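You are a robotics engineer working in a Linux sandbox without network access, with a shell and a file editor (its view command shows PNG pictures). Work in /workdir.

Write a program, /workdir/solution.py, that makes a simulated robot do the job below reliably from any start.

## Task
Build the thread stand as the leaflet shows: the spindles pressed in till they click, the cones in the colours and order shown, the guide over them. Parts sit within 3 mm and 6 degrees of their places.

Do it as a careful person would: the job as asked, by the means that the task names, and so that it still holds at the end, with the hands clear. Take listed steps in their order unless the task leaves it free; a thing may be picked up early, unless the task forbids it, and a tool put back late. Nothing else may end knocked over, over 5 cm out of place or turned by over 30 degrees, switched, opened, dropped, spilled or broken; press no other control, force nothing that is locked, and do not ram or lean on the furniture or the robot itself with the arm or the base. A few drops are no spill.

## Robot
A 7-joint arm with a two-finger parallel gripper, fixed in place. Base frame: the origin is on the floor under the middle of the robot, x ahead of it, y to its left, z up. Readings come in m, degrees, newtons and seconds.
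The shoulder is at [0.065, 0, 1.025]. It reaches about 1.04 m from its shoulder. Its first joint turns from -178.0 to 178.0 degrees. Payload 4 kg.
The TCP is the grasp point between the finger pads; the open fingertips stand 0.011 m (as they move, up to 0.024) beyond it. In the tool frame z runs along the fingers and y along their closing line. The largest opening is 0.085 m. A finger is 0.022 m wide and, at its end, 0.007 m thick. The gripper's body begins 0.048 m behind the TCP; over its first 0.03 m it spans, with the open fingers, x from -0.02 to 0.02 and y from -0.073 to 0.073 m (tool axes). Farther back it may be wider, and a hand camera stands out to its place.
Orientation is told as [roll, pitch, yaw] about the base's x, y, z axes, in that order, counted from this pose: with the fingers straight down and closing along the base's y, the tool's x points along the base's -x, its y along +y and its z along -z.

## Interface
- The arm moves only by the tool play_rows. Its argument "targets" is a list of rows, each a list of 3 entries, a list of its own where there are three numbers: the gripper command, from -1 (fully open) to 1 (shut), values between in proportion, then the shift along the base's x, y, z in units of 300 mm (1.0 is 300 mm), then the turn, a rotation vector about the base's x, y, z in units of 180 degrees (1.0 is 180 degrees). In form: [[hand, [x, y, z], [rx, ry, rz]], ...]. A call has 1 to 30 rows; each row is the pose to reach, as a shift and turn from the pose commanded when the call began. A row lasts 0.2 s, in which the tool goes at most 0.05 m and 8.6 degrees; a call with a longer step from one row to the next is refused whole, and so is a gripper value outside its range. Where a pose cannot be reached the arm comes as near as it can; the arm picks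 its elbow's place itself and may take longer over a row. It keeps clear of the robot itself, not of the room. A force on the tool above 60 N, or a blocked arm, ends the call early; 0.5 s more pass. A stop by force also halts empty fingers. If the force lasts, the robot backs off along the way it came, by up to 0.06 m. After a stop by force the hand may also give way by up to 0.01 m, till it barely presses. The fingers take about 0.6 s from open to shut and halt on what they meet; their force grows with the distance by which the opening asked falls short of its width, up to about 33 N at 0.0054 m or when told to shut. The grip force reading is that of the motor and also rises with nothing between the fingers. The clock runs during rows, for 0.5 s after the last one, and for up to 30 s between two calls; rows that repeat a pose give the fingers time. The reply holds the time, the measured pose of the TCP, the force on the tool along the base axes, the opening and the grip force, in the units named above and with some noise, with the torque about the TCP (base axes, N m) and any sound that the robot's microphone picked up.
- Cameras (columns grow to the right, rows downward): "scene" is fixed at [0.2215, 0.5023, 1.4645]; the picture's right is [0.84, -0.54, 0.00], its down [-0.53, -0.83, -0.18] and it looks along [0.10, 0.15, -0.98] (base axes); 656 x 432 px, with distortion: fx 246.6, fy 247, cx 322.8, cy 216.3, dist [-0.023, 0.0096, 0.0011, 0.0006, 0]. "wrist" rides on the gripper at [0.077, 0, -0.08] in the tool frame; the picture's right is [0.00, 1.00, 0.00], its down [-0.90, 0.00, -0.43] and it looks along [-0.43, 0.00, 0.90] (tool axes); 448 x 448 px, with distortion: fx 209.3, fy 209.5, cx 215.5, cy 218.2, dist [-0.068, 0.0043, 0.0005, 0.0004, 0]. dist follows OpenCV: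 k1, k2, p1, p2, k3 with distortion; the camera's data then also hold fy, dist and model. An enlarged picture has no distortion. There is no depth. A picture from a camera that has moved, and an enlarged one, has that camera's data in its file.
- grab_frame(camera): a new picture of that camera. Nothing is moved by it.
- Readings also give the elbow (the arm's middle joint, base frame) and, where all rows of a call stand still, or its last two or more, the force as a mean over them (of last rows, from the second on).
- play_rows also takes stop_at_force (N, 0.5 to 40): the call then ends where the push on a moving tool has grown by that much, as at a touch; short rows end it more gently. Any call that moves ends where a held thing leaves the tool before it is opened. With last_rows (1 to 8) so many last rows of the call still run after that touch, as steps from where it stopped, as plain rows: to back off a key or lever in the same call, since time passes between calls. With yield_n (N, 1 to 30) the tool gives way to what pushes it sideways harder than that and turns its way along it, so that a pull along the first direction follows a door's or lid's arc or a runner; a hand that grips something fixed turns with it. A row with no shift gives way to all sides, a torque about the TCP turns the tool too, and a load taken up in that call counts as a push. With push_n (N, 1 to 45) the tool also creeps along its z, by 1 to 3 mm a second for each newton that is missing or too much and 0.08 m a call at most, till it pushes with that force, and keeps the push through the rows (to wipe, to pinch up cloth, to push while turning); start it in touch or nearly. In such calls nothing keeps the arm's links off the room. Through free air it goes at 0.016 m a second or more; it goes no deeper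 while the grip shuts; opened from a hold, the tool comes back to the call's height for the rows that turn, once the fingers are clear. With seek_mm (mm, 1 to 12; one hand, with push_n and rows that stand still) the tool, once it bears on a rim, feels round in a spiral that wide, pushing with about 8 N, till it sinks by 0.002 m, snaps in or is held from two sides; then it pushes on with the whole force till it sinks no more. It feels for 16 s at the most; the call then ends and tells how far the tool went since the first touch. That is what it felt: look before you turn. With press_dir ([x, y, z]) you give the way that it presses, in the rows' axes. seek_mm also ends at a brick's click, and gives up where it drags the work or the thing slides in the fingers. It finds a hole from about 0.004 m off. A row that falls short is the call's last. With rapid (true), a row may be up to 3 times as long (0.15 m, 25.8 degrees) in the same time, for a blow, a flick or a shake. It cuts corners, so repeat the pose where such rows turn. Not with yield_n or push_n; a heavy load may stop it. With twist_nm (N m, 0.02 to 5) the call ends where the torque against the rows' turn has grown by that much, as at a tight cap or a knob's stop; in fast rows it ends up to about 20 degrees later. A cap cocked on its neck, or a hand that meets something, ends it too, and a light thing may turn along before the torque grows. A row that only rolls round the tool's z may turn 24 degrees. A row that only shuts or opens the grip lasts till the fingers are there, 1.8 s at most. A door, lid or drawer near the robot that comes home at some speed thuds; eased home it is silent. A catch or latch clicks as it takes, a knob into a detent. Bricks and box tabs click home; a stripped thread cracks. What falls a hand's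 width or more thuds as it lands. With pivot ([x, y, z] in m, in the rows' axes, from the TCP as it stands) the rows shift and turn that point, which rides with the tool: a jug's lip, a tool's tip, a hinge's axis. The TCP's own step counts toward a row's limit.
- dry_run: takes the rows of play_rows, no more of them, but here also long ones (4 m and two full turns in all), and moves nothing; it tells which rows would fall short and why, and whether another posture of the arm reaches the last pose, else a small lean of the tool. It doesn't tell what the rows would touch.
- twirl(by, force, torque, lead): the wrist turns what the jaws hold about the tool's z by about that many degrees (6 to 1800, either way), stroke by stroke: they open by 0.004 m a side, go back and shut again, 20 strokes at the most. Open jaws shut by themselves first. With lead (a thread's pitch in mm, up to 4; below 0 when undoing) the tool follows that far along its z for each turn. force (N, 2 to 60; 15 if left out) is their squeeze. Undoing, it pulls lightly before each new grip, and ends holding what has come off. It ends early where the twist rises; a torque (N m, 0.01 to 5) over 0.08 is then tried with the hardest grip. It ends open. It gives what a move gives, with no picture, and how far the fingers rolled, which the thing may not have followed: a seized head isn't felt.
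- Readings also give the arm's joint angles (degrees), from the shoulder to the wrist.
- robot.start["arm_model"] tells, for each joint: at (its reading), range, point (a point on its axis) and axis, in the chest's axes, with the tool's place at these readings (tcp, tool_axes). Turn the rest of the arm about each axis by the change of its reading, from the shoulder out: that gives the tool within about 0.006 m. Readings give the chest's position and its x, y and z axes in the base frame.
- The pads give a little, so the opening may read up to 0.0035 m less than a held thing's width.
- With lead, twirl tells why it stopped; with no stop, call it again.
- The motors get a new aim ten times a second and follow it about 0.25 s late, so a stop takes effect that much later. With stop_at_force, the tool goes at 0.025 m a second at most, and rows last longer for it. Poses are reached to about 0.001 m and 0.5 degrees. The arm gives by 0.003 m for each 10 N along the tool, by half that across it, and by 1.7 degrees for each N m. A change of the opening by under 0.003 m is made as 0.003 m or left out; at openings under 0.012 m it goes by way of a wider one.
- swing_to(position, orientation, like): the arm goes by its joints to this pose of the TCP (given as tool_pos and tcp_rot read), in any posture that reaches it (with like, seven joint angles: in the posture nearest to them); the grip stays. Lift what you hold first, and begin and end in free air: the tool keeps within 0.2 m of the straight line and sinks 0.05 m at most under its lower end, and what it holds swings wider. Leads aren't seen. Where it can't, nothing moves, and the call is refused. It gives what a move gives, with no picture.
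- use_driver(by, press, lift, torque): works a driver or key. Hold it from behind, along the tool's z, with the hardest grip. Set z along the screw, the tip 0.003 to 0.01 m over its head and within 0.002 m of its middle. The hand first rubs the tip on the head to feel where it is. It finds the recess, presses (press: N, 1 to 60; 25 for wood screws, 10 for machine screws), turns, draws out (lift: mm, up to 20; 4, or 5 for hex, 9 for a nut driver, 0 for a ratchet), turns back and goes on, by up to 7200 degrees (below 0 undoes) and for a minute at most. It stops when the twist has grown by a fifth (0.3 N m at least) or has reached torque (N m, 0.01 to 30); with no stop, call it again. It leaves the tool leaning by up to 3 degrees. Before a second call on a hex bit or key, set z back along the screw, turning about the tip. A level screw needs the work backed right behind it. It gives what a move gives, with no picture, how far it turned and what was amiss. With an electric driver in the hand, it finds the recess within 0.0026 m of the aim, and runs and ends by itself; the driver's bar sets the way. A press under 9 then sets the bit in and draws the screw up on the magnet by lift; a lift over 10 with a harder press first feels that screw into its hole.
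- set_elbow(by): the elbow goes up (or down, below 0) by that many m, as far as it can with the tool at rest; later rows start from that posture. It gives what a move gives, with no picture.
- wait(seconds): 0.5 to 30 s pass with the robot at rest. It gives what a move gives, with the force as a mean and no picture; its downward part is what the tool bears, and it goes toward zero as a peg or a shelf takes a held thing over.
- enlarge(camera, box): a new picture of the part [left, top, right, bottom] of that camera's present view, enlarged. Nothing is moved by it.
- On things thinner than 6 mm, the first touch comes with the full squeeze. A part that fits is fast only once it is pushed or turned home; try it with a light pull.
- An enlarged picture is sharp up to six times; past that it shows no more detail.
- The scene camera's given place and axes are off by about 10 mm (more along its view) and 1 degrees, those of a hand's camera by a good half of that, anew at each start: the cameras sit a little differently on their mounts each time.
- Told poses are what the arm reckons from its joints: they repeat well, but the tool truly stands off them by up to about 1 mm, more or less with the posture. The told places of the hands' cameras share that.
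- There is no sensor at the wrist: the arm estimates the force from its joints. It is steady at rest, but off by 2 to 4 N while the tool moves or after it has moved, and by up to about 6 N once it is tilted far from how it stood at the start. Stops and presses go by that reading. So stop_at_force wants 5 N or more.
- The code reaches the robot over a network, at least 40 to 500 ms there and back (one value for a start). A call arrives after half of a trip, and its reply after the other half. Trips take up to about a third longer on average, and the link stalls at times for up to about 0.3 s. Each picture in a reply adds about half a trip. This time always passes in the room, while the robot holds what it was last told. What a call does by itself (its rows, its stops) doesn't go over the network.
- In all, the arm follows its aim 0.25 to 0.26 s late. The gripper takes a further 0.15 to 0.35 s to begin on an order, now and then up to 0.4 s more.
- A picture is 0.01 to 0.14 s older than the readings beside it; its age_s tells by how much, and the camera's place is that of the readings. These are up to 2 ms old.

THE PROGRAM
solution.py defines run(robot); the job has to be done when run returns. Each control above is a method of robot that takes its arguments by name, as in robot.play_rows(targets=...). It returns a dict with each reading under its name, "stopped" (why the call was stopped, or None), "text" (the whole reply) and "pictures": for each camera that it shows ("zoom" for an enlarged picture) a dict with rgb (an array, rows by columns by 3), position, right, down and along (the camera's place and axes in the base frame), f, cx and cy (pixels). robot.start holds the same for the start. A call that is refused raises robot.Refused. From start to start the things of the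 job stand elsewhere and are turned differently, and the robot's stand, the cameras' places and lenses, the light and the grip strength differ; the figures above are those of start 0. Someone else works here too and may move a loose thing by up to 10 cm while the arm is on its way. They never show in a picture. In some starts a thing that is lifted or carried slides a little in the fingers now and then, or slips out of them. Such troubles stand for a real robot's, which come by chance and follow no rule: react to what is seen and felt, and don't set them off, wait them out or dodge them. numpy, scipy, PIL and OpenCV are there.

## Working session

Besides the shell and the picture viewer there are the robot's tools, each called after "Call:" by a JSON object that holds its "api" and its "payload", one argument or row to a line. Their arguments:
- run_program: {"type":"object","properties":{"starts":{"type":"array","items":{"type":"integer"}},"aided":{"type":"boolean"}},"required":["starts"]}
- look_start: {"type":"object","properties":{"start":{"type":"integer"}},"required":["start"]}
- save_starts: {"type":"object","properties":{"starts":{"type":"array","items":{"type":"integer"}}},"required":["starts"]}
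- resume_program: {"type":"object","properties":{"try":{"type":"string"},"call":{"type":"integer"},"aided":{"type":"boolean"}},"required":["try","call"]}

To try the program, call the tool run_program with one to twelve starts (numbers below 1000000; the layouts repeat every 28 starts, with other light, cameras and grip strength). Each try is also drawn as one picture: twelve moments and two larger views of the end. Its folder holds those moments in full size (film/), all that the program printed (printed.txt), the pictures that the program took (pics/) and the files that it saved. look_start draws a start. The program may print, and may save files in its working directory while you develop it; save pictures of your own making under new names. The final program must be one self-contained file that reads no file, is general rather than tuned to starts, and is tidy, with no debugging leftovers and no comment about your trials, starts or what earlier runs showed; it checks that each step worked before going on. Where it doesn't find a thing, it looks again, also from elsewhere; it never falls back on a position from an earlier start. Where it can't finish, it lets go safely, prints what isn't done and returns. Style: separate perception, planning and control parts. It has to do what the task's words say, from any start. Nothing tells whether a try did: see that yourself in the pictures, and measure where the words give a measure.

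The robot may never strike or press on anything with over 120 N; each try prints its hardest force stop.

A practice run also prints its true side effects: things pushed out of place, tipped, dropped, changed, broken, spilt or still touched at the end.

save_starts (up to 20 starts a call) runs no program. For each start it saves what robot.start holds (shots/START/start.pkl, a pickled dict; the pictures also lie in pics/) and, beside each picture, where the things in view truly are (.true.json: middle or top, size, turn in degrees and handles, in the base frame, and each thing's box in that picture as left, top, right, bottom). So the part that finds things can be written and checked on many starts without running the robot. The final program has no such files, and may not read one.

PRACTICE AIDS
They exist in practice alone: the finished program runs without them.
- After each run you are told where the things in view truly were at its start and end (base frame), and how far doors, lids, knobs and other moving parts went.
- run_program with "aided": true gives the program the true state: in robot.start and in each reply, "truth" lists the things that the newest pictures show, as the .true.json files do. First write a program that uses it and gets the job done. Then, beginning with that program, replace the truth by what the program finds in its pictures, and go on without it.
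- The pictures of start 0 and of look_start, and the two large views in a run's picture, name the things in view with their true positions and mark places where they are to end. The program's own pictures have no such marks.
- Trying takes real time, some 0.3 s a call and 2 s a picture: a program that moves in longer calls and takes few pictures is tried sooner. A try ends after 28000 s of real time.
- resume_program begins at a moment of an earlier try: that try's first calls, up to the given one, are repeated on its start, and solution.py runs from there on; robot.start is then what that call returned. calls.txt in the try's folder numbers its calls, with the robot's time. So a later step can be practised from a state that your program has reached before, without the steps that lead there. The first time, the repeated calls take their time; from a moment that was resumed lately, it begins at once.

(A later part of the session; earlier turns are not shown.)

```bash
cd /workdir && wc -l src/*.py && cat src/g_job.py
```

```text
   241 src/a_geometry.py
   235 src/b_kit.py
   310 src/c_vision.py
   350 src/d_search.py
   452 src/e_planning.py
   259 src/f_control.py
   446 src/g_job.py
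  2293 total
from f_control import *  # LINK

# ======================================================================================================
# The job
# ======================================================================================================

# Viewpoints in the table's frame: the point looked at and the camera's place (mm), and the hand's roll (degrees).
BASE_LOOK = ((0, -30, 0), (0, -70, 440), 0)
LEAFLET_LOOKS = [((30, 110, 90), (30, -190, 420), 0), ((60, 110, 50), (120, -150, 330), 0)]
SIDE_LOOKS = [((-250, -40, 20), (-290, -70, 360), 60), ((0, -70, 0), (150, -200, 240), 0),
              ((170, -50, 0), (260, -90, 300), -70)]
CORNER_LOOKS = [((280, -140, 0), (240, -150, 330), 0), ((290, 130, 0), (300, 20, 330), 0),
                ((-280, 130, 20), (-270, -10, 340), 0), ((-280, -140, 20), (-250, -170, 330), 0)]
STAND_LOOKS = [((0, -15, 120), (-110, -260, 380), 0), ((0, -15, 120), (150, -250, 380), 0)]


class Job:
    """Runs the steps of the leaflet, and starts a step afresh after each setback."""
    MOST_IDLE = 30          # steps in a row that bring no further part into its place
    MOST_MISSES = 3         # setbacks with a part in the hand before it is parked, and then before it is put back
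    CENTRED = 1.8           # how far off its spindle a cone may seem to stand when it is let go, mm
    STILL_CENTRED = 3.0     # the same when the whole stand is seen from afar

    def __init__(self, robot):
        self.arm = Arm(robot)
        self.hand, self.eyes = Hand(self.arm), Eyes(robot, self.arm)
        self.world = self.planner = None
        self.first_views = []     # those of the survey
        self.held = None          # the load while a part is in the hand
        self.gripped = None       # that part's pose in the tool's frame when it was gripped, or after a slide
        self.taken_at = None      # the tool's pose over the place that it came from
        self.bound_for = None     # the seat that it is meant for
        self.misses = 0           # the setbacks since it was taken
        self.lost_at = None       # where a missing part was last known
        self.goal = None          # the tool pose at which a part is being taken or left
        self.inspected = False    # whether the stand has been looked over since it last changed

    # Getting about

    @property
    def load(self):
        return self.held or Load(max(self.arm.width, self.arm.opening))

    def try_going(self, tool):
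        way = self.planner.route(self.arm.joints, self.arm.aim, tool, self.load)
        if way:
            self.planner.failed.append(tool)    # until it is reached
            self.arm.move(way[0])
            self.planner.failed.pop()
        return bool(way)

    def go(self, tool):
        if not self.try_going(tool):
            raise Setback("there is no free way for the arm")

    def rise(self, height):
        """Goes straight up as far toward a height as the arm can."""
        arm = self.arm
        for share in (1, 0.6, 0.3):
            higher = shifted(arm.aim, UP * share * max(height - arm.aim[2, 3], 10 * MM))
            if arm.kinematics.follow(arm.joints, arm.kinematics.sweep([arm.aim, higher])) is not None:
                arm.move([higher])
                return

    def repose(self):
        """Brings the empty hand high over the table and the arm into its best posture."""
        arm, (hub, joints) = self.arm, self.planner.hub()
        cramped, arm.held_up = arm.held_up or arm.kinematics.freedom(arm.joints).min() < 1, False
        if not (cramped and self.planner.is_aloft(arm.aim)) and not self.try_going(hub):
            self.rise(hub[2, 3])
            if not self.planner.is_aloft(arm.aim):
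                raise Setback("the arm can't get clear of the work")
        if np.abs(arm.joints - joints).max() > 8 * DEG:
            arm.swing(hub, joints)

    def go_to_any(self, tools):
        """Goes to one of the first tool poses that it can reach, if need be from its best posture, and returns it."""
        for tool in tools[:6]:
            if self.try_going(tool):
                return tool
        self.repose()
        return next((tool for tool in tools[:30] if self.try_going(tool)), None)

    def looks(self, stations, subject=None):
        """Views from those of the viewpoints that the arm can get to; enlarged to hold the subject's points, if any."""
        views, self.arm.opening = [], FULL_WIDTH
        for aim, eye, roll in stations:
            aim, eye = apply(self.world.table, np.array([aim, eye]) * MM)
            if self.go_to_any(self.planner.viewpoints(aim, eye, roll * DEG, self.eyes.mount)) is not None:
                views.append(self.eyes.look() if subject is None else self.eyes.look_closely(subject))
        return views

    # Finding things

    def first_sight_of_base(self):
        """The base's rough pose; the arm is turned aside if it doesn't show."""
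        start = self.arm.joints
        for aside in (0, -25, -50, 15):
            if aside:
                joints = start + np.eye(7)[0] * aside * DEG
                self.arm.swing(shifted(self.arm.kinematics.forward(joints)[0], UP * 100 * MM), joints)
            for look in (self.eyes.look_from_above, self.eyes.look):
                base = find_base(look())
                if base is not None:
                    return base
        raise Setback("the base is nowhere to be seen")

    def read_leaflet(self, views):
        """Finds the leaflet and returns the order of the cones in it; the views that it takes join the given ones."""
        world = self.world
        for station in LEAFLET_LOOKS:
            views += self.looks([station])
            world.leaflet = find_leaflet(views, world.base)
            if world.leaflet is not None:
                close = self.eyes.look_closely(on_leaflet(world.leaflet, rectangle((-30, 130), (10, 110), 0)))
                order = read_cone_order(close, world.leaflet)
                if order:
                    return order
        raise Setback("the leaflet can't be read")

    def survey(self):
        """Finds the base, reads the leaflet, corrects the hand camera's mount and finds the parts."""
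        base = self.first_sight_of_base()
        world = self.world = World(base, base)
        self.planner = Planner(self.arm.kinematics, world)
        self.repose()
        views = self.looks([BASE_LOOK])
        if not track_base(views, world, (15, 15, 15, 1, 1, 2)):
            raise Setback("the hand's camera doesn't see the base")
        world.table = world.base
        order = self.read_leaflet(views)
        views += self.looks(SIDE_LOOKS)
        base = calibrate(views, world.base)
        world.table = world.base = pose(base[:3, 3], axes_from(UP, base[:3, 0]))
        leaflet = find_leaflet(views, world.base)
        world.leaflet = world.leaflet if leaflet is None else leaflet
        self.eyes.camera.white = paper_white(views, world.leaflet)
        Search(views, world).find_missing()
        if world.missing():
            Search(views + self.looks(CORNER_LOOKS), world).find_missing()
        world.seats, self.first_views = stand_seats(order), views[::-1]

    def forget(self, part):
        self.lost_at = part.middle
        self.world.parts.remove(part)
        self.world.unseat(part)

    def looks_again(self):
        """Views from where those of the survey were taken, each with its forerunner."""
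        views, self.arm.opening = [], FULL_WIDTH
        for earlier in self.first_views:
            if self.go_to_any([earlier.tool]) is not None:
                views.append(self.eyes.look())
                views[-1].earlier = earlier
        return views

    def search_rounds(self):
        """Views for a search: round where a part was lost, as in the survey, and of the table's corners."""
        if self.lost_at is not None and (SPINDLES, "steel") not in self.world.missing():
            spot = apply(inverse(self.world.table), self.lost_at) / MM * (1, 1, 0)
            yield self.looks([(spot, spot + (x, -70, 330), roll) for x, roll in ((-90, 30), (90, -30))])
        yield self.looks_again()
        yield self.looks(CORNER_LOOKS)

    def search(self):
        """Looks for missing parts, from ever more places."""
        world, views = self.world, []
        for more in self.search_rounds():
            for view in more:
                for part in vanished(view, world):
                    self.forget(part)
            views += more
            Search(views, world).find_missing()
            if not world.missing():
                break
        self.lost_at = None

    # Moving a part

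    def plan(self, parts, seats):
        """The best transfer that the arm can carry out, from its present posture or from its best one."""
        hub, best_joints = self.planner.hub()
        for way in self.planner.options(parts, seats):
            if self.planner.rehearse(self.arm.joints, self.arm.aim, way):
                return way
            if self.planner.rehearse(best_joints, hub, way):
                self.repose()
                return way
        self.forget(parts[0])
        raise Setback(f"there is no way to take the {seats[0].kind.name}")

    def approach(self, way):
        """Goes to a part, makes sure that it and its neighbours are still there, and returns the tool pose to take it."""
        part, expected = way.part, way.part.pose
        self.go(raised(way.take, -HOVER))
        views = self.eyes.look_at(part.kind, part.pose)
        gone = [] if relocate(views, self.world, part) else [part]
        gone += [other for other in vanished(views[0], self.world) if other is not part]
        for other in gone:
            self.forget(other)
        tool = part.pose @ inverse(expected) @ way.take
        if gone or np.linalg.norm((tool - way.take)[:3, 3]) > 7 * MM:
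            self.goal = None
            raise Setback("a part isn't where it was")
        return tool

    def take(self, way):
        """Picks a part up, and sees how it lies in the hand before it leaves its place."""
        arm, part, load = self.arm, way.part, way.load
        arm.opening = opening = min(way.grip.width + way.opening, FULL_WIDTH)
        self.goal = way.take
        tool = self.approach(way)
        self.hand.grip(tool, way.grip.width)
        self.held, self.taken_at, self.bound_for, self.misses = load, shifted(tool, UP * way.lift), way.seat, 0
        expected = shifted(arm.pose @ load.held, -UP * self.hand.height_over(tool))
        views = self.eyes.look_at(part.kind, expected)
        load.held = self.gripped = locate_gripped(views, part.kind.shape, expected, self.world.bodies(part))
        part.pose = views[-1].tool @ load.held
        self.world.unseat(part)
        self.hand.lift(way.lift, opening)

    def places_for(self, part):
        """Sets of seats for the held part, the most wanted first; the last is where it came from."""
        if self.misses < self.MOST_MISSES:
            yield [self.bound_for]
            yield [seat for seat in self.world.next_seats() if seat.takes(part)]
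        yield self.planner.parkings(part)
        yield [self.planner.parking(part, part.pose)]

    def choose_seat(self):
        """Where to leave the held part, and the tool's pose there."""
        for seats in self.places_for(self.held.part):
            found = self.planner.delivery(self.arm.joints, self.arm.aim, self.held, seats)
            if found:
                return found
        raise Setback("there is no place to leave the part")

    def measure_load(self, views):
        """Sees how the part lies in the hand, and returns how far that is from what was thought."""
        load, shape = self.held, self.held.part.kind.shape
        held = locate_in_hand(views, shape, self.gripped)
        if held is None:
            raise Setback("the part doesn't show in the hand")
        for view in views:
            view.covers.append((shape, view.tool @ held))
        if shape.travel(self.gripped, held) > 3 * MM:
            self.gripped = held
        slide, load.held = shape.travel(load.held, held), held
        return slide

    def carry(self):
        """Brings the held part over its seat, and looks at it and at the base there."""
        load = self.held
        for _ in range(3):
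            self.bound_for, self.goal = self.choose_seat()
            self.go(shifted(self.goal, UP * (self.bound_for.entry + LIFT)))
            views = self.eyes.look_at(load.part.kind, self.arm.pose @ load.held)
            if self.measure_load(views) < 15 * MM:
                track_base(views[:1], self.world, (3, 3, 2, 0.1, 0.1, 1), load.part)
                return
        raise Setback("the part keeps sliding in the fingers")

    def sight(self, seat):
        """Measures the held part and the seat's mouth together, from two places."""
        world, load, shape = self.world, self.held, seat.kind.shape
        leave = self.planner.aligned(self.arm.aim, load, seat)
        end = shape.corners[np.linalg.norm(shape.corners, axis=1) < 115 * MM]
        mouth = world.mouth_of(seat) + heading(np.arange(4) * np.pi / 2) * 14 * MM
        views = []
        for tool in self.planner.sights(load, leave, seat, self.eyes.from_pose):
            self.go(tool)
            points = np.vstack([apply(self.arm.pose @ load.held, end), mouth])
            views.append(self.eyes.look_closely(points, seat.kind.detail * MM))
        views.append(self.eyes.look())
        self.measure_load(views)
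        if not locate_mouth(views, world, seat, load.part) and not self.misses:
            raise Setback(f"the seat of the {seat.name} doesn't show clearly")

    def check(self, seat, views, slack):
        """Makes sure that a seat's part sits right; if it doesn't, it counts as loose or as missing."""
        part = seat.part
        frame, borne = locate_seated(views, self.world, part)
        if borne < 0.4:
            self.forget(part)
            raise Setback(f"the {seat.name} isn't in its seat")
        if not sits_right(self.world, seat, frame, slack + 0.4 * seat.amiss):
            self.world.unseat(part)
            part.pose, seat.amiss = frame, seat.amiss + 1
            raise Setback(f"the {seat.name} doesn't sit right")
        if part.kind is MASTS:
            part.pose = frame

    def release(self, place):
        """Lets go of the held part, which then stands at a pose, and returns views of it."""
        load, self.held, self.goal = self.held, None, None
        load.part.pose = place
        self.hand.let_go(load.width + OPEN_TO_LEAVE)
        return self.eyes.look_at(load.part.kind, place)

    def bring_over(self, seat):
        """Lines the held part up just over a seat, and returns the tool pose at which it will be home."""
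        leave = self.planner.aligned(self.arm.aim, self.held, seat)
        self.go(shifted(leave, UP * (seat.entry + OVER)))
        return leave

    def fit(self, seat):
        load = self.held
        self.sight(seat)
        self.hand.insert(self.bring_over(seat), seat, load.held[:3, 3], tries=1 + 6 * self.misses)
        seat.part, seat.pressed, self.inspected = load.part, self.arm.clicked, False
        views = self.release(self.world.place_of(seat))
        if not seat.pressed:
            self.check(seat, views, self.CENTRED)
        self.planner.failed, self.planner.parked = [], 0

    def park(self, seat):
        load = self.held
        self.hand.lower(self.bring_over(seat), seat.entry, np.zeros(3))
        self.planner.parked += 1
        if not relocate(self.release(self.arm.pose @ load.held), self.world, load.part):
            self.forget(load.part)
            raise Setback(f"the {seat.name} isn't where it was left")

    def put_back(self):
        """Sets the held part down by feel where it was taken, or else on whatever is under it."""
        arm, load = self.arm, self.held
        if self.misses == 2 * self.MOST_MISSES:
            self.try_going(self.taken_at)
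        arm.feel(arm.aim, -UP, creep(self.hand.height_over(self.world.table)), Hand.TOUCH)
        self.release(arm.pose @ load.held)
        self.forget(load.part)

    def deliver(self):
        """Puts the held part into its seat, or down on a free place, and checks that it is there."""
        if self.misses >= 2 * self.MOST_MISSES:
            self.put_back()
        else:
            self.carry()
            (self.fit if self.bound_for in self.world.seats else self.park)(self.bound_for)

    def press_home(self, seat):
        """Presses a part that stands in its seat, but hasn't clicked, with the fingertips."""
        self.arm.opening, tools = 0, self.planner.pressings(seat.part)
        above = self.go_to_any(shifted(tools, UP * 2 * GAP))
        seat.pressed = above is not None and self.hand.press(shifted(above, -UP * 2 * GAP))
        if not seat.pressed:
            self.forget(seat.part)
            raise Setback(f"the {seat.name} can't be pressed home")

    # The whole

    def take_stock(self, setback):
        """After a setback: gives things time to come to rest, and notes whether the part has left the hand."""
        print(f"Setback: {setback}")
        if self.arm.held_up:
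            self.lost_at = self.arm.pose[:3, 3]
        if self.goal is not None:
            self.planner.failed.append(self.goal)
            self.goal = None
        if self.held is None:
            return
        self.misses += 1
        self.arm.wait(1)
        if not self.arm.holds:
            if self.arm.held_width is not None:
                self.held.part.pose = self.arm.pose @ self.held.held
                self.forget(self.held.part)
            self.held = self.arm.held_width = None

    def inspect(self):
        """Looks the stand over, and empties the seats whose parts don't sit right."""
        world = self.world
        shown = [seat for seat in world.seats if seat.part is not None and seat.kind in (CONES, GUIDES)]
        bodies = [(BASE, world.base)] + [(seat.kind.shape, seat.part.pose) for seat in shown]
        views = self.looks(STAND_LOOKS, np.vstack([apply(frame, shape.corners) for shape, frame in bodies]))
        if not track_base(views, world, (3, 3, 2, 0.1, 0.1, 1)):
            raise Setback("the stand doesn't show")
        for seat in shown:
            self.check(seat, views, self.STILL_CENTRED)
        self.inspected = True

    def advance(self):
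        """Does the next thing that is due. Returns whether there is more to do."""
        world = self.world
        if world is None or not world.seats:
            self.survey()
        elif self.held is not None:
            self.deliver()
        elif self.arm.held_up:
            self.repose()
        elif self.lost_at is not None:
            self.search()
        elif unpressed := [seat for seat in world.seats if seat.part is not None and not seat.done]:
            self.press_home(unpressed[0])
        elif not self.inspected and all(seat.kind is MASTS for seat in world.next_seats()):
            self.inspect()
        elif seats := world.next_seats():
            parts = [part for part in world.loose() if any(seat.takes(part) for seat in seats)]
            if not parts:
                self.search()
                raise Setback(f"no {seats[0].name} is at hand")
            self.take(self.plan(parts, seats))
        else:
            return False
        return True

    def build(self):
        """Goes on until the stand is built, or until it no longer makes any progress."""
        idle = best = 0
        while idle < self.MOST_IDLE:
            try:
                if not self.advance():
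                    return
            except Setback as setback:
                self.take_stock(setback)
            placed = sum(seat.done for seat in self.world.seats) if self.world else 0
            idle, best = (0, placed) if placed > best else (idle + 1, best)

    def withdraw(self):
        """Empties the hand and takes it clear of the work."""
        self.misses = max(self.misses, self.MOST_MISSES)
        for _ in range(3 * self.MOST_MISSES):
            try:
                if self.held is not None:
                    self.deliver()
                if self.planner is not None:
                    self.repose()
                return
            except Setback as setback:
                self.take_stock(setback)
        print("The hand may not be clear of the work.")

    def report(self):
        if self.world is None or not self.world.seats:
            return "Nothing is built, as the kit and its leaflet couldn't be made out."
        undone = [seat.name for seat in self.world.seats if not seat.done]
        return f"Not in place: {', '.join(undone)}." if undone else "The thread stand is built."


def run(robot):
    job = Job(robot)
    try:
        job.build()
    finally:
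        job.withdraw()
        print(job.report())
```

```bash
cd /workdir && cat src/d_search.py
```

```text
from c_vision import *  # LINK


def find_base(view):
    """The base's pose from one picture, by its colour, its size and its edges; None if it doesn't show."""
    logs = np.log(cv2.GaussianBlur(view.rgb, (0, 0), 1) + 8)
    red, green, blue = np.moveaxis(logs - np.median(logs - logs.mean(-1, keepdims=True), axis=(0, 1)), -1, 0)
    found = []
    for least in (0.12, 0.25):
        teal = (np.minimum(green, blue) - red > least) & (np.abs(blue - green) < 0.22)
        teal = cv2.morphologyEx(teal.astype(np.uint8), cv2.MORPH_OPEN, np.ones((3, 3)))
        blobs = sorted(cv2.findContours(teal, cv2.RETR_EXTERNAL, cv2.CHAIN_APPROX_NONE)[0], key=cv2.contourArea)
        for blob in blobs[-4:]:
            rim = view.on_level(blob[:, 0], view.eye[2] - 1) - view.eye
            middle, sides, angle = cv2.minAreaRect(rim[:, :2].astype(np.float32))
            if not 2.1 * min(sides) < max(sides) < 3.5 * min(sides):
                continue
            top = view.eye + np.r_[middle, -1] * 2 * BASE_PLATE.half[0] / max(sides)
            for yaw in angle + 90 * (sides[1] > sides[0]) + np.array([0, 180]):
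                frame = pose(top - UP * BASE_TOP * MM, turn(UP * yaw * DEG))
                found.append(locate([view], BASE, Guess(frame, (6, 6, 15, 1, 1, 2), frame)))
    frame, borne = max(found, key=lambda entry: entry[1], default=(None, 0))
    return pose(frame[:3, 3], axes_from(UP, frame[:3, 0])) if borne > 0.55 else None


# Colours against white paper: the logs of red over green, of blue over green and of the brightness.
PALETTE = [("wood", 0.17, -0.35, -0.4), ("wood", 0.25, -0.42, -0.9), ("table", -0.15, -0.07, -0.4),
           ("table", -0.17, -0.09, -0.9), ("teal", -0.36, 0.07, -0.35), ("black", 0.02, 0.0, -1.35),
           ("white", 0.02, -0.03, -0.15), ("red", 0.8, -0.1, -1.1), ("yellow", 0.2, -0.8, -0.7),
           ("green", -0.42, -0.36, -1.2), ("blue", -0.24, 0.38, -1.2)]


def colour_names(logs):
    """The palette's nearest name for each colour, given as logs of its share of white."""
    weights = np.array([1, 1, 0.27], np.float32)
    seen = np.stack([logs[..., 0] - logs[..., 1], logs[..., 2] - logs[..., 1], logs.mean(-1)], axis=-1) * weights
    misses = [((seen - np.float32(colour) * weights) ** 2).sum(-1) for _, *colour in PALETTE]
    return np.array([name for name, *_ in PALETTE])[np.argmin(misses, axis=0)]


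def find_leaflet(views, base):
    """The pose of the leaflet that stands behind the base; None if it doesn't show."""
    expected = base @ pose(np.array([30, 100, -4]) * MM)
    frame, borne = locate(views, LEAFLET, Guess(expected, (50, 25, 0.5, 0.1, 0.1, 4), expected))
    return frame if borne > 0.6 else None


def on_leaflet(leaflet, spots):
    return apply(leaflet @ LEAFLET_FACE, np.asarray(spots) * MM)


def paper_white(views, leaflet):
    """The logs of the colour of the leaflet's bare paper."""
    points = on_leaflet(leaflet, [(x, y, 0) for x in range(-200, 201, 10) for y in range(10, 291, 10)])
    logs = np.vstack([view.sample(view.logs, view.project(points[view.shows(points)])) for view in views])
    return np.median(logs[logs.mean(1) > np.median(logs.mean(1))], axis=0)


def read_cone_order(view, leaflet):
    """The cones' colours from left to right in the leaflet's picture of the stand; None if they aren't clear."""
    white = paper_white([view], leaflet)
    patches = np.array(PICTURED_CONES)[:, None] + [(x, y, 0) for x in range(-3, 4) for y in range(-6, 7, 2)]
    readings = []
    for offset in itertools.product(range(-6, 7, 2), (-4, 0, 4), (0,)):
        points = on_leaflet(leaflet, patches + offset)
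        if view.shows(points).all():
            names = colour_names(view.sample(view.logs, view.project(points)) - white)
            shares = np.array([(names == colour).mean(1) for colour in CONE_COLOURS])
            readings.append((shares.max(0).min(), [CONE_COLOURS[i] for i in shares.argmax(0)]))
    clear, order = max(readings, default=(0, []))
    return order if clear > 0.7 and len(set(order)) == len(HOLES) else None


@lru_cache(maxsize=None)
def rest_pattern(kind, tilt):
    """A part lying on the origin at a tilt: its pose, points inside it (the first near its middle), points beside it."""
    shape, axes = kind.shape, turn(EX * tilt * DEG)
    frame = pose(np.r_[-(axes @ shape.middle)[:2], -(shape.corners @ axes[2]).min()], axes)
    cloud = np.random.default_rng(0).uniform(shape.low - 14 * MM, shape.high + 14 * MM, (30000, 3))
    depth = shape.distance(cloud)
    inside = apply(frame, cloud[depth < -1.5 * MM][:200])
    anchor = inside[np.linalg.norm(inside - inside.mean(0), axis=1).argmin()]
    beside = apply(frame, cloud[(6 * MM < depth) & (depth < 14 * MM)][:400])
    back = inverse(frame)
    beside = beside[~shape.hides(apply(back, UP * 10), apply(back, beside - UP * 0.3), 5 * MM)]
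    centred = -anchor * (1, 1, 0)
    return shifted(frame, centred), np.vstack([anchor, inside[:19]]) + centred, beside[:14] + centred


def settled(kind, frame, upright_within=4 * DEG):
    """A measured pose, made upright or flat where it is nearly so."""
    middle, axes = apply(frame, kind.shape.middle), frame[:3, :3]
    faces = np.array([axes[:, 0], -axes[:, 0], axes[:, 1], -axes[:, 1]])
    top = faces[faces[:, 2].argmax()]
    if angle_between(axes[:, 2], UP) < upright_within:
        axes = axes_from(UP, axes[:, 0])
    elif kind.turns == 0:
        axes = axes_from(axes[:, 2], np.cross(UP, axes[:, 2]))
    elif kind.turns == 4 and angle_between(top, UP) < 12 * DEG:
        axes = turn(axes[:, 2] * (np.cross(top, UP) @ axes[:, 2])) @ axes
    return pose(middle - axes @ kind.shape.middle, axes)


def bedded(world, shape, frame):
    """The pose in which a rod that lies at about this pose would rest on the fixed things under it."""
    middle, way = apply(frame, shape.middle) * (1, 1, 0), unit(frame[:3, 2] * (1, 1, 0))
    near, far = np.linspace(-1, 1, 80).reshape(2, -1) * shape.middle[2]
    near_floor, far_floor = (world.floor(middle + np.outer(half, way), fittings=True) for half in (near, far))
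    slopes = (far_floor[:, None] - near_floor) / (far[:, None] - near)
    heights = near_floor - slopes * near + shape.high[0]    # of its middle, on each pair of supports
    top = max(np.vstack([frame[:3, :2].T, -frame[:3, :2].T]), key=lambda face: face[2])
    axes = axes_from(way + UP * slopes.flat[heights.argmax()], UP) @ axes_from(frame[:3, 2], top).T @ frame[:3, :3]
    return pose(middle + UP * heights.max() - axes @ shape.middle, axes)


def likelier_rest(world, kind, frame):
    """A guess at how a part truly rests where a view can mislead: a cone's lean, a rod's height. None if there is none."""
    if kind is CONES and 1.5 * DEG < angle_between(frame[:3, 2], UP) < 12 * DEG:
        return Guess(settled(kind, frame, 12 * DEG), (4, 4, 2, 0.1, 0.1, 3), apply(frame, kind.shape.middle))
    if kind.reversible and abs(frame[2, 2]) < 0.3:
        rest = bedded(world, kind.shape, frame)
        if np.abs(apply(rest - frame, np.outer([0, 2], kind.shape.middle))).max() < 9 * MM:
            return Guess(rest, (2, 2, 0.1, 0.05, 0.05, 1), apply(rest, kind.shape.middle))
    return None


def locate_loose(views, world, kind, guess, without=None):
    """Where the views show a part at rest, and how well they do. without: the part itself, if it is known."""
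    frame, borne = locate(views, kind.shape, guess, world.bodies(without))
    if rest := likelier_rest(world, kind, frame):
        resting = locate(views, kind.shape, rest, world.bodies(without))
        frame, borne = resting if resting[1] > borne - 0.05 else (frame, borne)
    return settled(kind, frame), borne


class Search:
    """Finds parts that rest on the table, by their colours and then by their edges in a few views."""
    PITCH = 6 * MM

    def __init__(self, views, world):
        self.views, self.world = views, world
        self.names = [colour_names(view.logs - view.camera.white) for view in views]
        xs, ys = np.meshgrid(*(np.arange(low, high, self.PITCH) for low, high in TABLE.corners[[0, -1], :2].T))
        self.grid = apply(world.table, np.stack([xs, ys, 0 * xs], axis=-1))
        self.grid[..., 2] = world.floor(self.grid) + 3 * MM

    def telling_pixels(self, view, colour):
        """Where a view shows the table, and nothing that is known and could be taken for a part of this colour."""
        columns, rows = np.meshgrid(*(np.arange(3, size, 6) for size in view.size))
        points = view.on_level(np.stack([columns, rows], axis=-1), self.world.table[2, 3] + 2 * MM)
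        shown = view.shows(points, self.world.things() + [(BASE, self.world.base)] * (colour == "teal"))
        if colour == "steel":
            shown &= view.earlier is not None
        if colour in ("white", "black", "steel"):
            shown &= TABLE.distance(apply(inverse(self.world.table), points - UP * 20 * MM)) < 0
        shown = cv2.erode(shown.reshape(rows.shape).astype(np.uint8), np.ones((2, 2)))
        return cv2.resize(shown, tuple(view.size), interpolation=cv2.INTER_NEAREST)

    def matches(self, colour):
        """For each view, the pixels that have a colour. Steel mirrors what is round it, and is told by being new."""
        if colour == "steel":
            return [view.novel(self.world.base[2, 3]) for view in self.views]
        return [names == colour for names in self.names]

    def tints(self, colour):
        """For each view, how much its pixels look like the colour, and which of them count."""
        return [(cv2.GaussianBlur(np.float32(match), (0, 0), 1), self.telling_pixels(view, colour))
                for view, match in zip(self.views, self.matches(colour))]

    def share(self, tints, points):
        """How much the views show a colour at sets of points (along the last axis but one)."""
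        total, count = 0, 0.25 * points.shape[-2]
        for view, (tint, telling) in zip(self.views, tints):
            pixels = view.project(points)
            shown = view.sample(telling, pixels) * view.frames(pixels)
            total, count = total + (view.sample(tint, pixels) * shown).sum(-1), count + shown.sum(-1)
        return total / count

    def likely_poses(self, kind, tints, tilt):
        """Poses at one tilt, apart from each other, that the colours speak for, with their scores, the best first."""
        frame, inside, beside = rest_pattern(kind, tilt)
        here = self.share(tints, (self.grid + inside[0])[..., None, :]).ravel()
        count = 60 if kind.turns else 1 if tilt % 180 == 0 else 8 if tilt < 45 else 36
        spots = self.grid.reshape(-1, 3)[np.argsort(-here)[:min(12000 // count, (here > 0.2).sum())]]
        frames = pose(spots[:, None], turn(np.arange(count)[:, None] * UP * 2 * np.pi / count)).reshape(-1, 4, 4)
        scores = self.share(tints, apply(frames, inside)) - 0.6 * self.share(tints, apply(frames, beside))
        frames, scores = frames[scores > 0.15] @ frame, scores[scores > 0.15]
        ends = apply(frames, kind.shape.middle + np.outer([-1, 1], UP * kind.shape.middle[2]))
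        while scores.max(initial=0) > 0:
            best = scores.argmax()
            if self.is_free(kind, frames[best]):
                yield scores[best], frames[best]
            scores = scores * (np.linalg.norm(ends - ends[best], axis=-1).max(1) > 28 * MM)

    def edge_score(self, shape, frame):
        seen = outlines(self.views, shape, frame, [(LEAFLET, self.world.leaflet)])
        near = [line.view.edge_near(line.pixels, line.across, 3 * MM / line.pixel_size) for line in seen]
        return np.concatenate(near).mean() if near else 0

    def is_free(self, kind, frame, overlap=6 * MM):
        return clearance(kind.shape.balls, frame, self.world.things()) > -overlap

    def guesses(self, kind, colour, count):
        """Where to look closer for so many parts of a kind and colour, each with its colour score."""
        tints = self.tints(colour)
        likely = [(score + self.edge_score(kind.shape, frame) + 0.1 * (tilt == kind.rests[0]), score, frame)
                  for tilt in kind.rests
                  for score, frame in itertools.islice(self.likely_poses(kind, tints, tilt), 4 + 2 * count)]
        for _, score, frame in sorted(likely, key=lambda entry: -entry[0])[:2 + 3 * count]:
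            yield score, Guess(frame, (5, 5, 6, 6, 6, 5), apply(frame, kind.shape.middle))

    def in_rack(self):
        """Where to look closer for spindles in their rack, each place with a score."""
        frames = self.world.base @ pose(np.array(RACK_HOLES) * MM)
        return [(0.3, Guess(frame, (1, 1, 1, 1, 1, 0.1), frame)) for frame in frames if self.is_free(SPINDLES, frame)]

    def at_rest(self, kind, colour, count):
        """Loose parts that the views may show, as (merit, part, no seat)."""
        for score, guess in [*self.guesses(kind, colour, count), *(self.in_rack() if kind is SPINDLES else [])]:
            frame, borne = locate_loose(self.views, self.world, kind, guess)
            if borne > 0.45:
                yield borne + 0.3 * score, Part(kind, colour, frame), None

    def colour_share(self, part):
        """How much the views show a part's colour where it stands upright."""
        frame, inside, _ = rest_pattern(part.kind, 0)
        points = apply(part.pose @ inverse(frame), inside)
        seen = np.concatenate([view.sample(match, view.project(points[view.shows(points)]))
                               for view, match in zip(self.views, self.matches(part.colour))])
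        return seen.sum() / max(len(seen), 1)

    def in_seats(self, kind, colour):
        """Parts that the views may show in the seats that are due, as (merit, part, seat)."""
        for seat in self.world.next_seats():
            part = Part(kind, colour, self.world.place_of(seat))
            if seat.takes(part):
                (frame, borne), score = locate_seated(self.views, self.world, part), self.colour_share(part)
                if borne > (0.45 if score > 0.4 else 0.62):
                    yield borne + 0.3 * score + (0.1 if sits_right(self.world, seat, frame, 4) else -0.15), part, seat

    def is_plain(self, part):
        """Whether a loose part would have room among the known ones, and would show well."""
        shown = support(self.views, part.kind.shape, part.pose, self.world.things())[1]
        return shown > 0.5 and self.is_free(part.kind, part.pose, (3 if part.kind is SPINDLES else 6) * MM)

    def find_missing(self):
        """Adds to the world, for each sort of part that is missing, the likeliest of those that the views show."""
        for (kind, colour), count in Counter(self.world.missing()).items():
            finds = [*self.at_rest(kind, colour, count), *self.in_seats(kind, colour)]
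            for _, part, seat in sorted(finds, key=lambda find: -find[0]):
                if (kind, colour) in self.world.missing() and (seat or self.is_plain(part)):
                    self.world.parts.append(part)
                    if seat:
                        seat.part = part
            for view in self.views:
                view.edge_maps.clear()      # they take up much memory


def relocate(views, world, part):
    """Corrects the pose of a part at rest. Returns whether the views show it there or close by."""
    for spread in ((2.5, 2.5, 2, 2, 2, 3), (10, 10, 5, 8, 8, 10)):
        frame, borne = locate_loose(views, world, part.kind, Guess(part.pose, spread, part.middle), part)
        if borne > 0.5:
            part.pose = frame if part.kind.turns else pose(frame[:3, 3], axes_from(frame[:3, 2], part.pose[:3, 0]))
            return True
    return False


def vanished(view, world):
    """The loose parts that a view should show well and doesn't."""
    gone = []
    for part in world.loose():
        shape, covers = part.kind.shape, world.bodies(part)
        if view.pixel_size(part.middle) < 1.6 * MM and support([view], shape, part.pose, covers)[1] > 0.6:
            if locate([view], shape, Guess(part.pose, (3, 3, 2, 1, 1, 2), part.middle), covers)[1] < 0.3:
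                gone.append(part)
    return gone


def sway(world, frame):
    """About how far (mm) the play of the stand lets a part at this height stand off its place."""
    return 2 + 12 * (frame - world.base)[2, 3]


def locate_seated(views, world, part):
    """Where the views show a part that has been put into the stand, and how well they do."""
    shape, covers, play = part.kind.shape, world.bodies(part), sway(world, part.pose)
    frame, borne = locate(views, shape, Guess(part.pose, (play, play, 2, 2, 2, 2), part.pose), covers)
    if part.kind is CONES:
        standing = locate(views, shape, Guess(part.pose, (2.5, 2.5, 0.3, 0.2, 0.2, 0.1), part.pose), covers)
        frame, borne = standing if standing[1] > borne - 0.1 else (frame, borne)
    return frame, borne


def sits_right(world, seat, frame, slack):
    """Whether a part at this pose is home in a seat. Only a cone can be home and yet off centre, by the slack (mm)."""
    off = step_of(inverse(world.place_of(seat)) @ frame)
    limit = slack if seat.kind is CONES else 2.2 * sway(world, frame)
    return np.hypot(*off[:2]) < limit * MM and abs(off[2]) < 4 * MM and np.linalg.norm(off[3:5]) < 7 * DEG


def between_pads(tool):
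    """Level axes at the TCP, with y along the fingers' closing line."""
    return pose(tool[..., :3, 3], axes_from(UP, np.cross(tool[..., :3, 1], UP)))


def locate_gripped(views, shape, expected, covers):
    """The pose in the tool's frame of a part that has been gripped and still rests at its expected height."""
    tool, skew = views[-1].tool, 5 if shape is CONE else 1      # the pads don't square up a tapered part
    frame, borne = locate(views, shape, Guess(expected, (1.5, 0.7, 0.3, 1, 2, skew), between_pads(tool)), covers)
    return inverse(tool) @ (frame if borne > 0.45 else expected)


def locate_in_hand(views, shape, held):
    """The pose in the tool's frame of a carried part that was held at the given one; None if it doesn't show.

    The hand's camera can hardly tell a shift along its line of sight, so the part counts as having stayed put, or
    slid straight down, or swung about the pads, unless the views speak for more.
    """
    tool = views[-1].tool
    views, expected, pads = [view.carried(tool) for view in views], tool @ held, between_pads(tool)
    frame, borne = locate(views, shape, Guess(expected, (0.25, 0.4, 0.7, 0.5, 0.4, 0.7), pads))
    slides = np.outer(np.arange(-2.5, -18, -2.5), np.r_[UP, 0, 0, 0]) * MM
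    slid = locate(views, shape, Guess(expected, (0.25, 0.4, 7, 0.7, 2, 0.7), pads), starts=slides)
    frame, borne = slid if slid[1] > borne + 0.03 else (frame, borne)
    if borne < 0.6:
        swung = locate(views, shape, Guess(expected, (6, 2, 10, 3, 20, 3), pads))
        frame, borne = swung if swung[1] > borne + 0.1 else (frame, borne)
    return inverse(tool) @ frame if borne > 0.45 else None


def track_base(views, world, spread, without=None):
    """Corrects the pose of the base and of what it carries. Returns whether the views show it."""
    frame, borne = locate(views, BASE, Guess(world.base, spread, world.base), world.things(without))
    if borne > 0.45:
        world.move_base(frame)
    return borne > 0.45


def locate_mouth(views, world, seat, held_part):
    """Corrects the pose of whatever bears a seat, from close views of its mouth. Returns whether they show it."""
    if seat.carrier is None:
        return track_base(views, world, (1.5, 1.5, 1.5, 0.05, 0.05, 0.2), held_part)
    carrier = seat.carrier.part
    lean = 1.5 if carrier.kind is MASTS else 0.4
    guess = Guess(carrier.pose, (1.5, 1.5, 1.5, lean, lean, 2), carrier.pose)
    frame, borne = locate(views, carrier.kind.shape, guess, world.bodies(held_part, carrier))
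    if borne > 0.4:
        carrier.pose = frame
    return borne > 0.4
```

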